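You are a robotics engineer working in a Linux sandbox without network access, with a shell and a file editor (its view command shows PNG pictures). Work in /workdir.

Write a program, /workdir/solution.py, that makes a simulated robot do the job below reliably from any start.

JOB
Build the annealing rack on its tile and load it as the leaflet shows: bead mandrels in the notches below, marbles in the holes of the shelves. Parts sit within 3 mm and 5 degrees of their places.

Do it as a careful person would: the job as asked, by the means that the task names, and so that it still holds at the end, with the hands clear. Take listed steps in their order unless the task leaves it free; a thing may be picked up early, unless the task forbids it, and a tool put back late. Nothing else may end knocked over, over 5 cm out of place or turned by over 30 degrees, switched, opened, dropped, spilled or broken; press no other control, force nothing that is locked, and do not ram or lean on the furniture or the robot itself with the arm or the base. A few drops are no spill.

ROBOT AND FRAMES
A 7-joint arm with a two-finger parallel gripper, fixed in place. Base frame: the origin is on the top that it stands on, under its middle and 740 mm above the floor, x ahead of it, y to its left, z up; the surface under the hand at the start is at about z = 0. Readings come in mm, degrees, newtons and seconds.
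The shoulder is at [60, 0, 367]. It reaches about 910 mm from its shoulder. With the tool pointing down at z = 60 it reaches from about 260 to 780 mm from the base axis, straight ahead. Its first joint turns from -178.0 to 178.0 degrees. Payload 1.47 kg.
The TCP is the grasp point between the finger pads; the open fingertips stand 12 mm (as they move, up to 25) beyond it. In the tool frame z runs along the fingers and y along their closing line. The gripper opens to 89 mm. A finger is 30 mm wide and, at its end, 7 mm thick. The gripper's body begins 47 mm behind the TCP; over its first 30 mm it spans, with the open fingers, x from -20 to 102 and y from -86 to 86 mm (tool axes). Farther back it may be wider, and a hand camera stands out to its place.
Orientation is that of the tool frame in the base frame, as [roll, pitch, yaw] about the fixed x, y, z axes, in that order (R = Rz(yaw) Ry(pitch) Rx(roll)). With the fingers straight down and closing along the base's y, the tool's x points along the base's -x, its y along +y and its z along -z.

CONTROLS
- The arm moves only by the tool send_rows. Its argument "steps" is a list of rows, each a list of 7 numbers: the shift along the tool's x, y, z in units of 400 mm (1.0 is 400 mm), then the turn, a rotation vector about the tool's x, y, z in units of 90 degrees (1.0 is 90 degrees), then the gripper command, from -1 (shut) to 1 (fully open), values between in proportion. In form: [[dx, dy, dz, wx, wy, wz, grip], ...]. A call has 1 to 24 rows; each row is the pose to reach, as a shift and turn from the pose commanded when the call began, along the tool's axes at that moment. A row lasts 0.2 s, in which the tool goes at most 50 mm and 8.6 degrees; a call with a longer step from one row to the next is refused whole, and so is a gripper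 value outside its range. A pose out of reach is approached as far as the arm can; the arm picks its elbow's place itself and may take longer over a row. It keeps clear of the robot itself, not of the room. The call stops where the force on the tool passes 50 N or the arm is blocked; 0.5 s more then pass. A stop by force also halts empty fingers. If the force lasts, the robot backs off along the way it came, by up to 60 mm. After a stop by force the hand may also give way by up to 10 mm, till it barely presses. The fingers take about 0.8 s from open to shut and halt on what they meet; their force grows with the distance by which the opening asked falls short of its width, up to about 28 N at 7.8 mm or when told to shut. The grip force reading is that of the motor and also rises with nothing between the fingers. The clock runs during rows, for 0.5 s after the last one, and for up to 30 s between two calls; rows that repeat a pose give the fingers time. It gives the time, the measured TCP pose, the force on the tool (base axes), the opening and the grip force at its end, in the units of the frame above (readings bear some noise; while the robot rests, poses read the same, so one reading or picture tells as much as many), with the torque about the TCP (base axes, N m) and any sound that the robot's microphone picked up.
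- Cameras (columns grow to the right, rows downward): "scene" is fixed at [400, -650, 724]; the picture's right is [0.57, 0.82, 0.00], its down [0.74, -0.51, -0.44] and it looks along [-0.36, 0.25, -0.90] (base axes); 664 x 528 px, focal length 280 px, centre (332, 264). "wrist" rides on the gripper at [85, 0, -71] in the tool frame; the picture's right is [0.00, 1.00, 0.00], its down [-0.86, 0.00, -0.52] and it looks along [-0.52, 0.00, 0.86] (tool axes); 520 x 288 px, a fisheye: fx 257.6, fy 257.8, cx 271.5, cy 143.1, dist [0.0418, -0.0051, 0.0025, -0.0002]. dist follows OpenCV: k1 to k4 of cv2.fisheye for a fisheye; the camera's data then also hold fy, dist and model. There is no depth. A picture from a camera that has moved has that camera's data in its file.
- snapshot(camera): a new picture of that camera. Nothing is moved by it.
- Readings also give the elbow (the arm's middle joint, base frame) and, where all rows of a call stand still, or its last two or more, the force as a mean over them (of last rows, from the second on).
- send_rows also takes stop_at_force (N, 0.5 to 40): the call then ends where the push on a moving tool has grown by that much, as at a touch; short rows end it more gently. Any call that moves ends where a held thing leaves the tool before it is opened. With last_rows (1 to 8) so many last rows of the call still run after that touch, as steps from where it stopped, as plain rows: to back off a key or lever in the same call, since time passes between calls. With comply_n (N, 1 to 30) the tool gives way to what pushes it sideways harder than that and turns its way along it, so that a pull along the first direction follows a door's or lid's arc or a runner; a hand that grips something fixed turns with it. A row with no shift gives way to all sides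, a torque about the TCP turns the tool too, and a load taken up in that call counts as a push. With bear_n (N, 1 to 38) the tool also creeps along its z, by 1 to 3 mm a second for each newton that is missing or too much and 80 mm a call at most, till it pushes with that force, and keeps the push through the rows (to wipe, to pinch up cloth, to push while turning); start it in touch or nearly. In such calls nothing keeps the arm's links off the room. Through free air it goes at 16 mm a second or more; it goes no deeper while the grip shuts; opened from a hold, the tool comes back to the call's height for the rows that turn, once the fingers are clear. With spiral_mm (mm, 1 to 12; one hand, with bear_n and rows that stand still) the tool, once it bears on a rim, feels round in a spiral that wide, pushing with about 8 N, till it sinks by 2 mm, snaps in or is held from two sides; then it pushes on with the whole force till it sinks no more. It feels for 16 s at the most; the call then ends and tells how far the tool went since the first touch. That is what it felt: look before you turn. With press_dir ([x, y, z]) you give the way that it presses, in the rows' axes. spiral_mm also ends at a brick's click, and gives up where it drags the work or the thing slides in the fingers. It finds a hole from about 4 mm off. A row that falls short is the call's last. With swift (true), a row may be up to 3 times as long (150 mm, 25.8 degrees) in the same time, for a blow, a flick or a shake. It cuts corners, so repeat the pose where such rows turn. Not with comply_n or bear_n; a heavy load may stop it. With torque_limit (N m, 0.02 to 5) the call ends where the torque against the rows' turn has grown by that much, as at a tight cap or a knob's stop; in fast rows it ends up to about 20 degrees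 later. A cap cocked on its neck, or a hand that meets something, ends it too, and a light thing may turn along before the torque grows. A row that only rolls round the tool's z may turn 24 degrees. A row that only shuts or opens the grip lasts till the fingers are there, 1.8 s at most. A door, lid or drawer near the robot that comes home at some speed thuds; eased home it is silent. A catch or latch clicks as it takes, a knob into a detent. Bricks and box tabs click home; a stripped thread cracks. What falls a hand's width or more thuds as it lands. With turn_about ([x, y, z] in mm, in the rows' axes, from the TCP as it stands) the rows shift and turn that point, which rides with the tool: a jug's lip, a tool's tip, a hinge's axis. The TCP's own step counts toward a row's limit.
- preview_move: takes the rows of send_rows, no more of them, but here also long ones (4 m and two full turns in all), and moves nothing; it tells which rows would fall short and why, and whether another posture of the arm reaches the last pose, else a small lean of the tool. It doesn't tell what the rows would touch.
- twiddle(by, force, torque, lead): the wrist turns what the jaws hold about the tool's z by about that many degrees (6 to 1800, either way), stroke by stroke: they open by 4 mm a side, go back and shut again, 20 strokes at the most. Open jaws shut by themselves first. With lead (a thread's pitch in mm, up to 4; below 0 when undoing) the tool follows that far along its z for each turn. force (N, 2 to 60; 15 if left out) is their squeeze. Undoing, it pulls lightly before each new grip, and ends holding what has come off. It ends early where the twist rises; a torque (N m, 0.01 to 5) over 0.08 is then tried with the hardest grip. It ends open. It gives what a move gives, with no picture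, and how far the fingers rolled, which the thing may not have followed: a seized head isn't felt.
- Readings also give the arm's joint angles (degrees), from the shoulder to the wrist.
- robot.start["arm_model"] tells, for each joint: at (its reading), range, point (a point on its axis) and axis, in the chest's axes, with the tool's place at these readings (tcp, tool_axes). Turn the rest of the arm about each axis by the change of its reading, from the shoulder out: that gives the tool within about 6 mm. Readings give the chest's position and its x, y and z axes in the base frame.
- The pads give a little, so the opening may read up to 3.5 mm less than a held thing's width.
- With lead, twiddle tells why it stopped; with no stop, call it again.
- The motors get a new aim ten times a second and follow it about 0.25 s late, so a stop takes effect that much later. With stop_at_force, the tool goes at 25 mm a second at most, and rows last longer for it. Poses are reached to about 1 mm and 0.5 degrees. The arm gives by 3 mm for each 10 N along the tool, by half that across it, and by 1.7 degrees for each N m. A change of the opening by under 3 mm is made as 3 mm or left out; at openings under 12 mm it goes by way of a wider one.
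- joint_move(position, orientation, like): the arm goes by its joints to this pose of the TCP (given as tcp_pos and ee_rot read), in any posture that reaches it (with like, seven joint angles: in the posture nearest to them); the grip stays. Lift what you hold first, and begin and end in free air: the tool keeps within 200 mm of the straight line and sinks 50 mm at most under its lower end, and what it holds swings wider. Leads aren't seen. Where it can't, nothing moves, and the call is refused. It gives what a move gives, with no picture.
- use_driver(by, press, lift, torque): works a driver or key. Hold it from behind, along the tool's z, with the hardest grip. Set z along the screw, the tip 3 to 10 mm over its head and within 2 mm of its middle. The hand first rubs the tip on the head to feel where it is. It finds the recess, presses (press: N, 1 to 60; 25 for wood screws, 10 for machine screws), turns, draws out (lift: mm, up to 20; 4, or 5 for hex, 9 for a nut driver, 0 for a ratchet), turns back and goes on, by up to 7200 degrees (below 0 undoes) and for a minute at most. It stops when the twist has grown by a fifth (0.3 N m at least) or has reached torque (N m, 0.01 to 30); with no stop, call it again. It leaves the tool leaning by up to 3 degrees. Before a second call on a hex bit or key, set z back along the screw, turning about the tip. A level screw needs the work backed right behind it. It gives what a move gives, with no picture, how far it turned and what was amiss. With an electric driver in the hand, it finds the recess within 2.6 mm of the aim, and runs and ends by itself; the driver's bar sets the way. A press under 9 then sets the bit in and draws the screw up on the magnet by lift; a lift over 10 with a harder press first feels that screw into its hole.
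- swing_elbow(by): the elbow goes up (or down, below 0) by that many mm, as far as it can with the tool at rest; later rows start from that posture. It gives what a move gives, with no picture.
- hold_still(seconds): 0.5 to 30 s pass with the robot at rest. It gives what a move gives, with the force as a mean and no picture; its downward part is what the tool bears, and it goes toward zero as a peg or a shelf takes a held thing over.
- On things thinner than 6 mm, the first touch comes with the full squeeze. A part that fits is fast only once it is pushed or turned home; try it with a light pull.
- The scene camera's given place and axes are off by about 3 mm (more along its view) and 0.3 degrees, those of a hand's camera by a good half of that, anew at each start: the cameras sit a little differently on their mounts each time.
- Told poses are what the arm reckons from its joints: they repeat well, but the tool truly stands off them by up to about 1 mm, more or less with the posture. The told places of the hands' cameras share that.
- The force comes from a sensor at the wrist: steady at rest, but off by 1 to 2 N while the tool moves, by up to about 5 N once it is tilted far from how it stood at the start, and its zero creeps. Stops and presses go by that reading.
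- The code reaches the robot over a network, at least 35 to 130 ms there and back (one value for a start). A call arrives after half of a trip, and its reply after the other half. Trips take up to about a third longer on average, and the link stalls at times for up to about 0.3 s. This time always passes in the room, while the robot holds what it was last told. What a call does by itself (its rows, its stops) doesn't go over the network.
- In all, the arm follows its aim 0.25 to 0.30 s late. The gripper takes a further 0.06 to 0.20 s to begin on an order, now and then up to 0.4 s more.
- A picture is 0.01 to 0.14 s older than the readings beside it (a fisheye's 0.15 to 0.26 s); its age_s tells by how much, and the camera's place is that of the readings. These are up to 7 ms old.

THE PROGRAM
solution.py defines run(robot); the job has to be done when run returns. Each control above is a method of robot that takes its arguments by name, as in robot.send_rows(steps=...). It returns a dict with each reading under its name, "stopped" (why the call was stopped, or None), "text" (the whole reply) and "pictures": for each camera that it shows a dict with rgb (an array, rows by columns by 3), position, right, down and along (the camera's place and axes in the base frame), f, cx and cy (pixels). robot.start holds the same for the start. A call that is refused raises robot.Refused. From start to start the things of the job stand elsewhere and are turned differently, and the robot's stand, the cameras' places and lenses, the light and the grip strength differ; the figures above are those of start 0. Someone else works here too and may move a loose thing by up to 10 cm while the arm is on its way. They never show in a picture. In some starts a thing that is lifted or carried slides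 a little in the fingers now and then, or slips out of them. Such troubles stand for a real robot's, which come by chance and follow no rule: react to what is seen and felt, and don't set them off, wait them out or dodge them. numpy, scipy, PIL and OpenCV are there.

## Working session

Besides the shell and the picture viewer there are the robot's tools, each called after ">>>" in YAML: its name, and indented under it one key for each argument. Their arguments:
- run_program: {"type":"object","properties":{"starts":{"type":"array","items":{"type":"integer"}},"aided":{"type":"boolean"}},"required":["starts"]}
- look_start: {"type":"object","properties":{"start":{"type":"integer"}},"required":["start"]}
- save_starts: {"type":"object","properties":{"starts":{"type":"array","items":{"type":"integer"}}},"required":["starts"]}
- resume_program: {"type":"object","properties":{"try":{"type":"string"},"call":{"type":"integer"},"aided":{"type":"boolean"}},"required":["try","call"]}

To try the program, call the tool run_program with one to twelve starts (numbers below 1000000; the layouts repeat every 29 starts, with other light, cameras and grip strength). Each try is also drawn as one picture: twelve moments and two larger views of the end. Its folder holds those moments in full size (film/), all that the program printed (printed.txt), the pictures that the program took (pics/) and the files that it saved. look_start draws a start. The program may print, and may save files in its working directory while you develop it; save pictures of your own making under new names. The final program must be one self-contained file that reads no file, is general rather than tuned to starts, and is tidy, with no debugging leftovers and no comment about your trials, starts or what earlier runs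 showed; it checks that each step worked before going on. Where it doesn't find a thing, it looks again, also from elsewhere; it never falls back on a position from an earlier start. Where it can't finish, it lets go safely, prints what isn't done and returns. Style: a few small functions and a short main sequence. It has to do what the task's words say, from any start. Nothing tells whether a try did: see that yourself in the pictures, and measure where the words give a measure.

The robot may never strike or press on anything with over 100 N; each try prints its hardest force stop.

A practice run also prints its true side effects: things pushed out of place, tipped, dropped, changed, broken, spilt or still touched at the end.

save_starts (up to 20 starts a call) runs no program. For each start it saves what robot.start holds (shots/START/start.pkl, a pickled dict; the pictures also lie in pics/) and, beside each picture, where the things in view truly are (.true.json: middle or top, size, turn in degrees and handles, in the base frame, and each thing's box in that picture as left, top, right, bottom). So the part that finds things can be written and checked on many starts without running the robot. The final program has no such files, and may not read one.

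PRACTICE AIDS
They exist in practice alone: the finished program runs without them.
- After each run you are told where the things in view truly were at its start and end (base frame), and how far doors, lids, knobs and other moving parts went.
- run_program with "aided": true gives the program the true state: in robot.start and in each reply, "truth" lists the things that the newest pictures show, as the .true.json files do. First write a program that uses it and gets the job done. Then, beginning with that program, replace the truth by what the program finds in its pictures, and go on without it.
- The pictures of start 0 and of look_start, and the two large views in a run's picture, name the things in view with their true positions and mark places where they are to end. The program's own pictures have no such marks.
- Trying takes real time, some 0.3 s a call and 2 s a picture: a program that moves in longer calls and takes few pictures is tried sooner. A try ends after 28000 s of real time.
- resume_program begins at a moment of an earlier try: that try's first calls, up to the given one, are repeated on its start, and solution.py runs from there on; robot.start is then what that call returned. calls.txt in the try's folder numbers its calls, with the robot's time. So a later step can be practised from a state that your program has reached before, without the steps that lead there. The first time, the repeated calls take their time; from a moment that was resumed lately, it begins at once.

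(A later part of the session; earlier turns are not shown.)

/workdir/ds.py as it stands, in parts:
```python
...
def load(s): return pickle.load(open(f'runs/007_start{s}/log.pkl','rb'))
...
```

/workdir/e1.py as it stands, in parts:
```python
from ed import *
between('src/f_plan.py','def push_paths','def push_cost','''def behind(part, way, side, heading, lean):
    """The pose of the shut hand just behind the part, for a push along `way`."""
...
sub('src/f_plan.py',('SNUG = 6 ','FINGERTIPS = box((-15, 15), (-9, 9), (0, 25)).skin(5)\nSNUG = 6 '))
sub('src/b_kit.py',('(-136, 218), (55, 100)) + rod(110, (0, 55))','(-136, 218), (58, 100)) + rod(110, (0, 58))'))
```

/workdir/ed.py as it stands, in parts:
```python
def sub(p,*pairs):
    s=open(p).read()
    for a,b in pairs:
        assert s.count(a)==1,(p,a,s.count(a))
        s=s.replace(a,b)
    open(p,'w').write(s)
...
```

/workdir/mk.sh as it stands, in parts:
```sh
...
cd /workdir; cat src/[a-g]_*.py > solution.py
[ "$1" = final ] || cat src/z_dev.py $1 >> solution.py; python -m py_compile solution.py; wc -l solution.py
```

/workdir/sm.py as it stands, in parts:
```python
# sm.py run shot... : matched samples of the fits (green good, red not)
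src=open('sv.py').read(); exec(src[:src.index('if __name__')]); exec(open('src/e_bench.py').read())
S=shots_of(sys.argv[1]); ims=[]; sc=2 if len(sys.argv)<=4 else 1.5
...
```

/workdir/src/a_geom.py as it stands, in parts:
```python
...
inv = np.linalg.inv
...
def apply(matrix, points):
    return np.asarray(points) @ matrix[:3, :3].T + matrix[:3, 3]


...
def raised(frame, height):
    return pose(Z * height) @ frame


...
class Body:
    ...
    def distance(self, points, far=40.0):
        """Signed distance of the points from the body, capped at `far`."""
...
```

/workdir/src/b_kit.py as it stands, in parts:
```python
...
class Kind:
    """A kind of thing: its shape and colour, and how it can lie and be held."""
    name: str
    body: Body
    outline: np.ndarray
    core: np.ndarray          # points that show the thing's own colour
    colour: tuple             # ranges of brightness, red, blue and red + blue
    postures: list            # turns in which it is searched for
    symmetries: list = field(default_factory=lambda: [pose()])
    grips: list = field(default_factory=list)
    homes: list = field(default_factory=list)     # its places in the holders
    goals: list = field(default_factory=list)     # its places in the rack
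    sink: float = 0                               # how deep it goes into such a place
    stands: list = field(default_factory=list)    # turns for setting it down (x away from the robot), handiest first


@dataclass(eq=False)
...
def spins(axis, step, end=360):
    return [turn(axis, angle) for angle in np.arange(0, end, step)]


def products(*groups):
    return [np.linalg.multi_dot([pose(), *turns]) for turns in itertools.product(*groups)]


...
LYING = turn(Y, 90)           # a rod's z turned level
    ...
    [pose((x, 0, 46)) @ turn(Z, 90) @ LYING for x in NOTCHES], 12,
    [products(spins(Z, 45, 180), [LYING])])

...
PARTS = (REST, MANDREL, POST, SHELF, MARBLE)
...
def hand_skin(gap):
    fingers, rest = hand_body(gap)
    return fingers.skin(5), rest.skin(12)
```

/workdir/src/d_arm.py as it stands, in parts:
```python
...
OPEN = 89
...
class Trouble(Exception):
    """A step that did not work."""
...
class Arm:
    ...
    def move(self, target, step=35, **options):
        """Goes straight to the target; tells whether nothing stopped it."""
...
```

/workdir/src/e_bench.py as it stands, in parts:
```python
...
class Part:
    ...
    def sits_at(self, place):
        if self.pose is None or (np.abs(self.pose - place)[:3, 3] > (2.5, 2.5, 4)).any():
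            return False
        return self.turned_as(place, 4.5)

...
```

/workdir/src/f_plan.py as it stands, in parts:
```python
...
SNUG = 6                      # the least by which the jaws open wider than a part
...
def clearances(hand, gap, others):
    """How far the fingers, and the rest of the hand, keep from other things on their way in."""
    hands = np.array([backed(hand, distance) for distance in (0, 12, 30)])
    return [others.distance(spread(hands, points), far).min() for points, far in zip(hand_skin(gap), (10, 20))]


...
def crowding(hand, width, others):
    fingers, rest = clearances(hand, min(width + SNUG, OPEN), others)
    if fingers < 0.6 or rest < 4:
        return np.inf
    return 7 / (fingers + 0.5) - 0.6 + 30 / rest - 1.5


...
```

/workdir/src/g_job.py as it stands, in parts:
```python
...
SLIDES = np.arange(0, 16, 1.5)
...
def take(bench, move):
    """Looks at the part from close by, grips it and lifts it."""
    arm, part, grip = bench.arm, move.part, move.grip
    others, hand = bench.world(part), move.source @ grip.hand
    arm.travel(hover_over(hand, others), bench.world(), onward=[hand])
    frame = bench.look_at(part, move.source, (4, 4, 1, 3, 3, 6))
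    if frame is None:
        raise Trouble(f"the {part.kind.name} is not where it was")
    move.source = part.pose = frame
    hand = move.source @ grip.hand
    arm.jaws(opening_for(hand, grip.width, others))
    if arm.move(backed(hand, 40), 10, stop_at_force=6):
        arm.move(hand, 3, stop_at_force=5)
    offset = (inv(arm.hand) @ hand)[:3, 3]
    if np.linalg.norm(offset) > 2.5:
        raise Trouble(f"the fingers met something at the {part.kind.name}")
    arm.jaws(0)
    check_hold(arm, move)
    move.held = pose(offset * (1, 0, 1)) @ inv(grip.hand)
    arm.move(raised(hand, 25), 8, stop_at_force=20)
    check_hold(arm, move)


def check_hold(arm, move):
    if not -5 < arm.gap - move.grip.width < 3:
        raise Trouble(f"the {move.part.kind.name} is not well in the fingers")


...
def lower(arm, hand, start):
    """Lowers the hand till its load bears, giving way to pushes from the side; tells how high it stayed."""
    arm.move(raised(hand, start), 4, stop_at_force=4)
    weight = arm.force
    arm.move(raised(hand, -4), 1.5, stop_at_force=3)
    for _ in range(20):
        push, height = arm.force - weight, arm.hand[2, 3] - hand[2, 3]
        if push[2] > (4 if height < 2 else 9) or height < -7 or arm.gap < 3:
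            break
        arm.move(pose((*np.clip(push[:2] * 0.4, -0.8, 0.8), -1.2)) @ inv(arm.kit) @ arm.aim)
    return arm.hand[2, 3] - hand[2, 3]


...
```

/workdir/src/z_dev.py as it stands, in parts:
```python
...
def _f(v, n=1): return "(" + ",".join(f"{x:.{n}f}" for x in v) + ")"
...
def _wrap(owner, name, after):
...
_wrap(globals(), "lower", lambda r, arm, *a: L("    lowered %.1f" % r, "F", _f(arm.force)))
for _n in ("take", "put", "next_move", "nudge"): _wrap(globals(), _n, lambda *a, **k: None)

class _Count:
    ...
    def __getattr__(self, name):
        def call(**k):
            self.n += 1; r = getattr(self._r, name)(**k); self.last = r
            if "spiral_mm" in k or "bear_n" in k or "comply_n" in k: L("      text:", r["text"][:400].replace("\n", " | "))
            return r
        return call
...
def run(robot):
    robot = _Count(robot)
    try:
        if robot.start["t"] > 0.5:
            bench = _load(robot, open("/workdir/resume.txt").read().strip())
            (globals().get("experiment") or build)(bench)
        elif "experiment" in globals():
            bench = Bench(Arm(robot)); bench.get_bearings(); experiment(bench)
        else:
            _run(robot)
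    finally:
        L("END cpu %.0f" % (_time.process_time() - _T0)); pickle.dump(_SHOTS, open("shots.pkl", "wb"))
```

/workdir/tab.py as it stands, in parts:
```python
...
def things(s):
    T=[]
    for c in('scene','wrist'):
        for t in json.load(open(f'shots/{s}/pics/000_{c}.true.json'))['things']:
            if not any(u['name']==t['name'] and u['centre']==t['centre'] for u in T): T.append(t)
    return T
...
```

```bash
cd /workdir; cat > t_m.py <<'E'
import re,sys,glob,numpy as np
num=lambda s:np.array([float(x) for x in s.strip('()').split(',')])
for f in sorted(glob.glob(f'runs/{sys.argv[1]}*/log.txt')):
    blocks=open(f).read().split('MOVE ')[1:]
    for b in blocks:
        if not b.startswith('mandrel'): continue
        L=b.split('\n')
        try:
            loc=[l for l in L if 'locate mandrel' in l]; held=[l for l in L if 'locate-held' in l][-1]; tile=[l for l in L if l.startswith('    tile')][-1]
            i=max(k for k,l in enumerate(L) if 'lowered' in l); last=L[i-1]; h=[k for k,l in enumerate(L) if 'locate-held' in l][-1]
            P=lambda l:num(re.findall(r'move (\([^)]*\))',l)[0]); Er=lambda l:num(re.findall(r'err (\([^)]*\))',l)[0])
            tk=[l for l in L if ' move ' in l]; j=[k for k,l in enumerate(L) if 'jaws 0' in l][0]
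            aim=P(L[h+2]); end=P(last)+Er(last)
            tr=[l for l in L if 'truth' in l]
            print(f.split('/')[1],'takeErr',Er(L[j-1])[:2],'tile y %.1f'%num(re.findall(r'\([^)]*\)',tile)[0])[1],'aim y %.1f end-aim %.1f'%(aim[1],(end-aim)[1]),'F',last.split(' F ')[1].split()[0],'seen',loc[-1].split()[2], tr[-1][10:] if tr else '')
        except Exception as e: print('?',e)
E
python t_m.py 018
```

```text
018_start0 takeErr [ 0.5 -0.3] tile y 0.2 aim y -0.6 end-aim 0.1 F (-1.1,1.1,5.8) seen (-54.5,0.8,45.7) 
018_start0 takeErr [ 0.6 -0. ] tile y -0.2 aim y -0.7 end-aim -0.7 F (-2.1,-0.1,5.3) seen (-18.6,-1.2,46.1) 
018_start0 takeErr [-0.   0.1] tile y -0.4 aim y -0.4 end-aim -0.5 F (-1.5,1.1,5.5) seen (17.0,-0.9,46.0) 
018_start0 takeErr [ 0.1 -0.5] tile y -0.1 aim y -0.3 end-aim 0.1 F (-1.6,1.1,5.1) seen (53.3,-0.4,46.2) 
018_start14 takeErr [-0.6  0.2] tile y 0.1 aim y -0.5 end-aim -0.4 F (1.1,0.3,5.8) seen (-54.7,0.6,46.1) 
018_start14 takeErr [-0.7 -0.4] tile y -0.1 aim y -0.3 end-aim -0.1 F (1.8,0.6,5.2) seen (-18.9,-1.4,46.0) 
018_start14 takeErr [ 0.  -0.2] tile y 0.2 aim y 0.1 end-aim -0.1 F (0.8,-0.1,4.1) seen (17.0,1.0,46.0) 
018_start14 takeErr [-0.3  0. ] tile y 0.0 aim y -0.1 end-aim -0.3 F (2.2,1.2,5.2) seen (52.8,0.2,45.8) 
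018_start16 takeErr [-0.4 -0.3] tile y 0.3 aim y -0.0 end-aim 0.0 F (1.2,-0.3,5.5) seen (-53.7,0.6,46.0) 
018_start16 takeErr [ 0.2 -0.5] tile y 0.4 aim y 0.5 end-aim -0.3 F (0.9,-0.3,4.1) seen (-19.0,0.4,45.8) 
018_start16 takeErr [0.4 0.1] tile y 0.5 aim y 1.0 end-aim -0.6 F (1.2,-0.4,4.2) seen (17.2,-0.3,45.9) 
018_start16 takeErr [-0.3 -0.4] tile y 0.3 aim y 0.0 end-aim 0.0 F (1.1,-0.7,4.5) seen (53.1,-0.2,45.9) 
018_start19 takeErr [ 0.1 -0.4] tile y 0.1 aim y 0.3 end-aim 0.4 F (1.4,0.4,5.0) seen (-53.8,0.6,45.8) 
018_start19 takeErr [ 0.  -0.5] tile y 0.1 aim y 0.3 end-aim 0.1 F (0.1,0.4,4.3) seen (-18.5,-0.1,45.9) 
018_start19 takeErr [0.3 0. ] tile y 0.3 aim y 0.7 end-aim 0.0 F (1.6,0.2,5.7) seen (17.5,1.2,46.0) 
018_start19 takeErr [-0. -0.] tile y 0.2 aim y 0.3 end-aim -0.1 F (1.6,0.7,6.0) seen (53.1,0.3,45.7) 
018_start20 takeErr [ 0.1 -0.3] tile y -0.1 aim y 0.2 end-aim -0.2 F (-0.0,-0.3,3.9) seen (-53.9,-0.2,45.9) 
018_start20 takeErr [-0.2 -0.2] tile y -0.3 aim y -0.3 end-aim -0.1 F (0.1,-0.4,4.0) seen (-18.4,1.3,45.5) 
018_start20 takeErr [-0.4 -0.2] tile y -0.0 aim y -0.1 end-aim 0.2 F (0.8,0.4,5.1) seen (18.3,0.1,45.9) 
018_start20 takeErr [-0.3 -0.1] tile y -0.3 aim y -4.9 end-aim -0.3 F (-0.5,0.2,4.1) seen (54.2,-1.7,45.7) 
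018_start28 takeErr [-0.4  0.5] tile y -0.3 aim y -0.8 end-aim -0.6 F (3.4,1.2,7.6) seen (-55.5,-0.7,46.0) 
018_start28 takeErr [-0.4 -0.1] tile y -0.2 aim y -0.6 end-aim 0.3 F (2.7,1.0,5.1) seen (-19.3,0.4,46.0) 
018_start28 takeErr [-0.1 -0.2] tile y -0.0 aim y -0.2 end-aim 0.3 F (2.4,0.9,5.4) seen (16.4,1.3,46.0) 
018_start28 takeErr [ 0.  -0.4] tile y -0.2 aim y -0.4 end-aim -0.2 F (2.3,0.1,7.5) seen (52.9,0.7,46.0) 
```

```bash
cd /workdir; n=$(grep -n "MOVE post (205" runs/018_start0/log.txt | cut -d: -f1); sed -n "$n,+14p" runs/018_start0/log.txt | cut -c1-190; n=$(grep -n "MOVE post (186" runs/018_start14/log.txt | cut -d: -f1); sed -n "$n,+9p" runs/018_start14/log.txt | cut -c1-190; grep STOCK runs/018_start14/log.txt | cut -c1-330 | head -2; n=$(grep -n "MOVE rest" runs/018_start28/log.txt | head -1| cut -d: -f1); sed -n "$n,+14p" runs/018_start28/log.txt | cut -c1-190
```

```text
MOVE post (205,125,12) -> (-440,-90,10) w 72 cost 12.7 (203.6,120.2,26.2)hd-85 ln-1 (-436.4,-91.8,24.6)hd-35 ln-0 cpu 57
    t322 move (194.3,119.4,80.5)hd-85 ln-1 err (-0.0,0.3,-0.0) (-0.2,0.0,0.0) F (0.1,-0.2,0.3) gap 88.8  
    t322 travel (194.3,119.4,80.5)hd-85 ln-1 via z80 [-20, 31, 1, 124, 15, 18, 52]
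    shot 29
    locate post (205.2,125.4,12.3) d (0.1,0.8,-0.0) (0.0,1.0,-4.9) score 0.62 shot 29
    jaws 90 88.8 0.0 F (0.1,-0.2,0.3)
    t326 move (197.5,121.2,65.8)hd-90 ln-1 err (0.4,0.0,0.4) (-0.2,-0.0,0.0) F (0.0,-0.1,0.3) gap 88.8  
    t329 move (203.6,121.1,26.3)hd-90 ln-1 err (0.2,0.4,0.6) (-0.2,-0.1,0.1) F (0.2,-0.2,0.3) gap 88.8  
    jaws 0 62.0 26.4 F (-1.2,-0.4,7.3)
  !! take the post is not well in the fingers
    jaws 90 88.8 0.0 F (0.1,-0.1,0.2)
    t335 move (195.2,121.2,80.6)hd-90 ln-1 err (-0.5,0.1,-0.2) (0.1,-0.1,-0.1) F (0.1,-0.1,0.2) gap 88.8  
    jaws 89 88.8 0.1 F (0.1,-0.2,0.1)
    t338 move (195.0,121.3,200.6)hd-90 ln-1 err (-0.0,0.0,0.3) (-0.0,0.0,0.0) F (-0.0,0.1,0.3) gap 88.8  
    t343 move (245.9,149.0,149.7)hd-150 ln25 err (-0.1,-0.4,0.5) (0.1,0.3,-0.0) F (-0.4,-0.4,-0.1) gap 88.8  
MOVE post (186,135,11) -> (380,-90,36) w 22 cost 18.8 (180.1,115.8,31.3)hd74 ln35 (374.3,-109.5,56.2)hd-106 ln-55 cpu 46
    t357 move (180.1,115.8,86.3)hd74 ln35 err (0.0,-0.4,0.4) (0.1,-0.1,0.1) F (-0.0,0.0,0.3) gap 88.8  
    t357 travel (180.1,115.8,86.3)hd74 ln35 via z86 [-3, 20, -4, 139, -23, 53, 164]
    shot 32
    locate post (183.4,135.8,11.0) d (-2.3,0.5,-0.0) (-0.2,0.1,-1.7) score 0.29 shot 32
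  !! take the post is not where it was
    t361 move (180.1,115.8,141.3)hd74 ln35 err (0.5,-0.0,-0.3) (-0.0,-0.1,0.2) F (-0.1,0.1,0.1) gap 88.8  
    jaws 89 88.8 0.1 F (-0.2,0.2,0.2)
    t368 travel (226.4,158.8,149.7)hd-150 ln25 via z150 [-8, -21, 2, 173, 132, -4, -124]
    shot 33
STOCK re(-216,-20,35)t90 re(217,-20,35)t90 ma(-70,-130,33) ma(-70,-180,33) ma(70,-130,33) ma(70,-180,33) po(186,135,11)t90 po(-248,-190,50)t0 po(-129,180,11)t90 po(-215,-146,50)t0 sh(-278,-40,32) sh(278,-40,32) ma(-166,-105,37) ma(-167,-165,37) ma(166,-105,37) ma(166,-165,37)
STOCK re* re* ma* ma* ma* ma* po(177,138,11)t90 po* po(-129,180,11)t90 po* sh(-278,-40,32) sh(278,-40,32) ma(-166,-105,37) ma(-166,-165,37) ma(166,-105,37) ma(166,-165,37)
MOVE rest (-217,-20,35) -> (0,40,37) w 12 cost 0.7 (-216.9,-19.8,59.3)hd-90 ln0 (-0.0,40.0,61.3)hd180 ln-0 cpu 37
    t66 travel (-216.9,-19.8,114.3)hd-90 ln0 via z114 [-72, 48, 0, 83, 0, 50, -72]
    shot 8
    locate rest (-217.3,-19.3,35.3) d (-0.4,0.5,0.3) (0.9,0.6,0.1) score 0.59 shot 8
    jaws 30 30.4 0.1 F (0.2,0.1,-0.1)
    t70 move (-217.3,-19.3,99.3)hd-90 ln0 err (-0.3,0.5,-0.0) (-0.2,-0.1,-0.2) F (-0.2,-0.1,-0.1) gap 30.4  
    t73 move (-217.3,-19.3,59.3)hd-90 ln0 err (-0.4,-0.1,-0.1) (-0.2,-0.1,-0.1) F (0.0,-0.1,-0.1) gap 30.4  
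    jaws 0 12.0 23.5 F (2.6,0.0,0.0)
    t76 move (-217.3,-19.3,84.3)hd-90 ln0 err (-0.1,-0.3,0.3) (-0.2,-0.1,-0.2) F (-0.0,0.1,-0.4) gap 0.0 STOP4: the held thing left the tool; the commanded pose is now the measured one 
  !! take the rest is not well in the fingers
    jaws 30 30.0 0.1 F (-0.0,0.1,-0.0)
    t80 move (-217.5,-19.6,139.6)hd-90 ln0 err (0.6,0.1,0.0) (-0.0,0.0,-0.0) F (0.1,0.1,-0.0) gap 30.0  
    jaws 89 88.8 0.0 F (-0.1,0.1,-0.0)
    t83 travel (-176.6,4.2,149.7)hd-150 ln25 via z150 [-77, 28, 6, 121, 24, 7, -36]
    shot 9
```

```bash
cd /workdir
python - <<'E'
import json
d=json.load(open('shots/0/pics/'+sorted(f for f in __import__('os').listdir('shots/0/pics') if 'true' in f)[0])) if __import__('os').path.isdir('shots/0/pics') else None
print(str(d)[:1500])
E
ls shots/0; cat ed.py
```

```text
{'time_s': 0.0, 'things': [{'name': 'notched mandrel rest', 'centre': [144.0, -307.0, 35.0], 'size': [140.0, 12.0, 36.0], 'yaw': 90.0, 'tilt': 0, 'foot_top_z': [17.0, 53.0], 'box': [357, 228, 399, 260]}, {'name': 'narrow kiln shelf', 'centre': [82.0, -327.0, 32.0], 'size': [206.0, 50.0, 12.0], 'yaw': 90.0, 'tilt': 0, 'foot_top_z': [26.0, 38.0], 'box': [325, 210, 392, 258]}, {'name': 'notched mandrel rest', 'centre': [576.0, -307.0, 35.0], 'size': [140.0, 12.0, 36.0], 'yaw': 90.0, 'tilt': 0, 'foot_top_z': [17.0, 53.0], 'box': [471, 357, 523, 400]}, {'name': 'narrow kiln shelf', 'centre': [638.0, -327.0, 32.0], 'size': [206.0, 50.0, 12.0], 'yaw': 90.0, 'tilt': 0, 'foot_top_z': [26.0, 38.0], 'box': [470, 370, 552, 452]}, {'name': 'kiln post', 'centre': [327.0, -151.0, 11.0], 'size': [22.0, 22.0, 72.0], 'yaw': -171.0, 'tilt': 90, 'foot_top_z': [-5.0, 27.0], 'box': [451, 258, 469, 277]}, {'name': 'sea swirl marble', 'centre': [194.0, -452.0, 37.0], 'size': [28.0, 28.0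, 28.0], 'yaw': 0.0, 'tilt': 0, 'foot_top_z': [23.0, 51.0], 'box': [342, 279, 352, 289]}, {'name': 'bead mandrel', 'centre': [290.0, -467.0, 33.0], 'size': [124.0, 20.0, 20.0], 'yaw': 0.0, 'tilt': 0, 'foot_top_z': [23.0, 43.0], 'box': [350, 297, 381, 338]}, {'name': 'kiln post', 'centre': [385.0, -151.0, 16.0], 'size': [22.0, 22.0, 72.0], 'yaw': 7.0, 'tilt': 77, 'foot_top_z': [-5.0, 38.0], 'box': [466, 272, 488, 291]}, {'name': 'sea swirl marble', 'centre': [526.0, -452.0, 37.0], 'size': [28.0, 28.0, 28.0], 'yaw': 0.0
pics
start.pkl
def sub(p,*pairs):
    s=open(p).read()
    for a,b in pairs:
        assert s.count(a)==1,(p,a,s.count(a))
        s=s.replace(a,b)
    open(p,'w').write(s)
def between(p,a,b,new):
    s=open(p).read(); i=s.index(a); j=s.index(b,i) if b else len(s)
    open(p,'w').write(s[:i]+new+s[j:])
```

```bash
cd /workdir; grep -H "Setback" runs/01[5-8]*/printed.txt | cut -c6-140; python - <<'E'
import json,glob,collections
c=collections.Counter()
for f in glob.glob('shots/0/pics/*.true.json'):
    for t in json.load(open(f))['things']: c[t['name'],tuple(t['size'])]+=1
print(c)
E
```

```text
016_start0/printed.txt:Setback: it found no way there; nothing moved
016_start0/printed.txt:Setback: it found no way there; nothing moved
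016_start0/printed.txt:Setback: it found no way there; nothing moved
016_start0/printed.txt:Setback: it found no way there; nothing moved
016_start0/printed.txt:Setback: the post is not well in the fingers
016_start0/printed.txt:Setback: the post is not well in the fingers
016_start0/printed.txt:Setback: the post is not where it was
016_start0/printed.txt:Setback: the post is not well in the fingers
016_start0/printed.txt:Setback: the post is not well in the fingers
016_start0/printed.txt:Setback: the post is not where it was
016_start0/printed.txt:Setback: the post is not well in the fingers
016_start0/printed.txt:Setback: the post is not well in the fingers
016_start0/printed.txt:Setback: the post is not well in the fingers
016_start0/printed.txt:Setback: the post is not well in the fingers
016_start0/printed.txt:Setback: the post is not well in the fingers
016_start0/printed.txt:Setback: the post is not well in the fingers
016_start16/printed.txt:Setback: no post can be taken
016_start16/printed.txt:Setback: no post can be taken
016_start16/printed.txt:Setback: no post can be taken
016_start16/printed.txt:Setback: no post can be taken
016_start16/printed.txt:Setback: no post can be taken
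016_start16/printed.txt:Setback: no post can be taken
016_start16/printed.txt:Setback: no post can be taken
016_start16/printed.txt:Setback: no post can be taken
016_start16/printed.txt:Setback: no post can be taken
016_start16/printed.txt:Setback: no post can be taken
016_start16/printed.txt:Setback: no post can be taken
016_start16/printed.txt:Setback: no post can be taken
016_start16/printed.txt:Setback: no post can be taken
016_start16/printed.txt:Setback: no post can be taken
016_start16/printed.txt:Setback: no post can be taken
016_start16/printed.txt:Setback: no post can be taken
016_start25/printed.txt:Setback: no rest is in sight
016_start25/printed.txt:Setback: no rest is in sight
016_start25/printed.txt:Setback: no rest is in sight
016_start25/printed.txt:Setback: no rest is in sight
016_start25/printed.txt:Setback: no rest is in sight
016_start25/printed.txt:Setback: no post is in sight
016_start25/printed.txt:Setback: no rest is in sight
016_start25/printed.txt:Setback: no rest is in sight
016_start25/printed.txt:Setback: no rest is in sight
016_start25/printed.txt:Setback: no rest is in sight
016_start25/printed.txt:Setback: no rest is in sight
016_start25/printed.txt:Setback: no rest can be taken
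016_start25/printed.txt:Setback: no rest can be taken
016_start25/printed.txt:Setback: no rest can be taken
016_start25/printed.txt:Setback: no rest is in sight
016_start25/printed.txt:Setback: no rest is in sight
016_start6/printed.txt:Setback: no shelf can be taken
016_start6/printed.txt:Setback: no shelf can be taken
016_start6/printed.txt:Setback: no shelf can be taken
016_start6/printed.txt:Setback: no shelf can be taken
016_start6/printed.txt:Setback: no shelf can be taken
016_start6/printed.txt:Setback: no shelf can be taken
016_start6/printed.txt:Setback: no shelf can be taken
016_start6/printed.txt:Setback: no shelf can be taken
016_start6/printed.txt:Setback: no shelf can be taken
016_start6/printed.txt:Setback: no shelf can be taken
016_start6/printed.txt:Setback: no shelf can be taken
016_start6/printed.txt:Setback: no shelf can be taken
016_start6/printed.txt:Setback: no shelf can be taken
016_start6/printed.txt:Setback: no shelf can be taken
016_start6/printed.txt:Setback: no shelf can be taken
016_start6/printed.txt:Setback: no shelf can be taken
017_start11/printed.txt:Setback: it found no way there; nothing moved
017_start11/printed.txt:Setback: stopped on the way up
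017_start11/printed.txt:Setback: it found no way there; nothing moved
017_start11/printed.txt:Setback: it found no way there; nothing moved
017_start11/printed.txt:Setback: it found no way there; nothing moved
017_start11/printed.txt:Setback: stopped on the way up
017_start12/printed.txt:Setback: the rest is not well in the fingers
017_start3/printed.txt:Setback: the rest is not well in the fingers
017_start3/printed.txt:Setback: there is no clear way
017_start3/printed.txt:Setback: there is no clear way
017_start3/printed.txt:Setback: the post is not where it was
017_start3/printed.txt:Setback: the post is not where it was
018_start0/printed.txt:Setback: the post is not well in the fingers
018_start0/printed.txt:Setback: it found no way there; nothing moved
018_start14/printed.txt:Setback: the post is not where it was
018_start28/printed.txt:Setback: the rest is not well in the fingers
Counter({('kiln post', (22.0, 22.0, 72.0)): 8, ('sea swirl marble', (28.0, 28.0, 28.0)): 8, ('bead mandrel', (124.0, 20.0, 20.0)): 8, ('notched mandrel rest', (140.0, 12.0, 36.0)): 4, ('narrow kiln shelf', (206.0, 50.0, 12.0)): 4})
```

```bash
cd /workdir; grep -E "^(MOVE|STOCK|  !! (take|put))" runs/017_start3/log.txt | grep -v "MOVE ma\|MOVE sh" | sed -E 's/ (ma|sh)[^ ]*//g' | cut -c1-170
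```

```text
STOCK re(-217,-20,35)t90 re(119,12,29)t33 po(53,95,50)t0 po(212,84,50)t0 po(167,-23,29)t83 po(-205,80,50)t0
MOVE rest (-217,-20,35) -> (0,40,37) w 12 cost 0.7 (-216.6,-19.9,59.3)hd-90 ln0 (-0.0,40.0,61.3)hd180 ln-0 cpu 47
MOVE post (167,-23,29) -> (440,-150,36) w 22 cost 15.6 (136.2,-22.8,53.0)hd180 ln-38 (435.0,-131.2,69.5)hd-75 ln45 cpu 117
MOVE rest (119,12,29) -> (380,-110,6) w 36 cost 22.3 (132.9,-36.2,50.9)hd89 ln0 (380.0,-62.0,32.9)hd-90 ln0 cpu 137
  !! take the rest is not well in the fingers
STOCK re* re(117,12,30)t152 po(53,95,50)t0 po(211,84,50)t0 po(441,-149,36)t0 po(-204,80,50)t0
MOVE rest (117,12,30) -> (440,-30,70) w 36 cost 32.0 (124.7,-31.4,53.4)hd71 ln24 (464.3,-30.0,114.0)hd0 ln-60 cpu 165
  !! put there is no clear way
STOCK re* re(117,12,30)t27 po(53,95,50)t0 po(212,84,50)t0 po(442,-150,36)t0 po(-204,80,50)t0
MOVE rest (117,12,30) -> (380,-30,70) w 36 cost 35.8 (124.7,-31.4,53.4)hd71 ln24 (404.3,-30.0,114.0)hd0 ln-60 cpu 189
  !! put there is no clear way
STOCK re* re(126,11,26)t158 po(53,95,50)t0 po(212,84,50)t0 po(442,-150,36)t0 po(-204,80,50)t0
MOVE rest (126,11,26) -> (440,-70,6) w 36 cost 19.9 (132.7,-37.0,48.9)hd87 ln0 (392.0,-70.0,30.6)hd0 ln0 cpu 218
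MOVE rest (441,-70,6) -> (380,-10,70) w 36 cost 18.5 (427.3,-69.9,30.3)hd-0 ln30 (380.0,-34.3,84.0)hd-90 ln-60 cpu 228
MOVE rest (380,-11,70) -> (0,-40,37) w 12 cost 15.3 (408.5,-11.2,81.2)hd179 ln60 (-11.2,-40.0,65.4)hd180 ln-30 cpu 229
MOVE post (442,-150,36) -> (-91,40,56) w 22 cost 0.2 (441.6,-149.5,62.3)hd-75 ln-0 (-91.0,40.0,82.3)hd180 ln0 cpu 236
MOVE post (-204,80,50) -> (91,40,56) w 22 cost 0.2 (-204.3,79.7,76.3)hd-165 ln-0 (91.0,40.0,82.3)hd180 ln0 cpu 240
  !! take the post is not where it was
STOCK re* re* po(53,95,50)t0 po(211,84,50)t0 po* po(-205,80,50)t0
MOVE post (-205,80,50) -> (91,40,56) w 22 cost 0.6 (-204.7,79.7,76.3)hd-150 ln-0 (91.0,40.0,82.3)hd-165 ln0 cpu 278
MOVE post (53,95,50) -> (-91,-40,56) w 22 cost 0.2 (53.0,94.7,76.3)hd-180 ln-0 (-91.0,-40.0,82.3)hd180 ln0 cpu 282
MOVE post (211,84,50) -> (91,-40,56) w 22 cost 5.8 (207.9,77.5,74.4)hd-120 ln-30 (84.1,-41.9,80.4)hd-165 ln-30 cpu 285
  !! take the post is not where it was
STOCK re* re* po* po(212,84,50)t0 po* po*
MOVE post (212,84,50) -> (91,-40,56) w 22 cost 5.9 (206.5,78.5,74.4)hd-135 ln-30 (83.8,-40.0,80.4)hd180 ln-30 cpu 318
STOCK re* re* po* po* po* po*
STOCK re* re* po* po* po* po*
```

```bash
cd /workdir; python - <<'E'
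exec(open('ed.py').read())
sub('src/f_plan.py',
("""    fingers, rest = clearances(hand, min(width + SNUG, OPEN), others)
    if fingers < 0.6 or rest < 4:
""","""    \"\"\"The cost of gripping this near to other things.\"\"\"
    fingers, rest = clearances(hand, min(width + SNUG, OPEN), others)
    fingers = min(fingers, others.distance(apply(hand, hand_skin(width)[0]), 10).min())
    if fingers < 0.6 or rest < 4:
"""))
sub('src/g_job.py',
("""    arm.move(raised(hand, 25), 8, stop_at_force=20)
    check_hold(arm, move)
""","""    lifted = arm.move(raised(hand, 25), 8, stop_at_force=14)
    check_hold(arm, move)
    if not lifted:
        raise Trouble(f"the {part.kind.name} is caught on something")
"""),
("arm.move(raised(hand, -4), 1.5, stop_at_force=3)","arm.move(raised(hand, -SLIDES[-1] - 4), 1.5, stop_at_force=3)"),
("or height < -7 or","or height < -SLIDES[-1] - 3 or"))
sub('src/b_kit.py',
("""    stands: list = field(default_factory=list)    # turns for setting it down (x away from the robot), handiest first
""","""    stands: list = field(default_factory=list)    # turns for setting it down (x away from the robot), handiest first
    leeway: tuple = (4, 4, 4)                     # how far off such a place it may seem while the place holds it
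"""),
("    [products(spins(Z, 45, 180), [LYING])])","    [products(spins(Z, 45, 180), [LYING])],\n    (4, 4, 2))"))
sub('src/e_bench.py',
("(np.abs(self.pose - place)[:3, 3] > (2.5, 2.5, 4)).any()","(np.abs(inv(place) @ self.pose)[:3, 3] > self.kind.leeway).any()"))
sub('src/z_dev.py',
("            self.n += 1; r = getattr(self._r, name)(**k); self.last = r\n","            self.n += 1; r = getattr(self._r, name)(**k); self.last = r\n            if name == 'snapshot': self.truth = r.get('truth')\n"),
("""for _n in ("take", "put", "next_move", "nudge")""","""def _pt(r, bench, move):
    T = getattr(bench.arm.robot, "truth", None)
    if T:
        c = [apply(inv(bench.arm.kit), t["centre"]) for t in T]; i = np.argmin([np.linalg.norm(x - move.target[:3, 3]) for x in c])
        L("    truth", move.part.kind.name, _f(c[i] - move.target[:3, 3]), "seen", _f((move.part.pose - move.target)[:3, 3]), "tilt", T[i]["tilt"])
_wrap(globals(), "put", _pt)
for _n in ("take", "next_move", "nudge")"""),
("""        L("END cpu""","""        if robot.start.get("truth"):
            T = robot.snapshot(camera="scene")["truth"]; K = inv(_SHOTS[-1]["kit"]); G = np.array([g[:3, 3] for k in PARTS for g in k.goals])
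            E = [(t["name"].split()[-1][:4], min(apply(K, t["centre"]) - G, key=np.linalg.norm)) for t in T]
            L("END truth", *[n + _f(e) for n, e in E if np.linalg.norm(e) > 1.3], "| n", len(E), "mean", _f(np.mean([e for n, e in E], 0)))
        L("END cpu"""))
E
./mk.sh
```

```text
1614 solution.py
```

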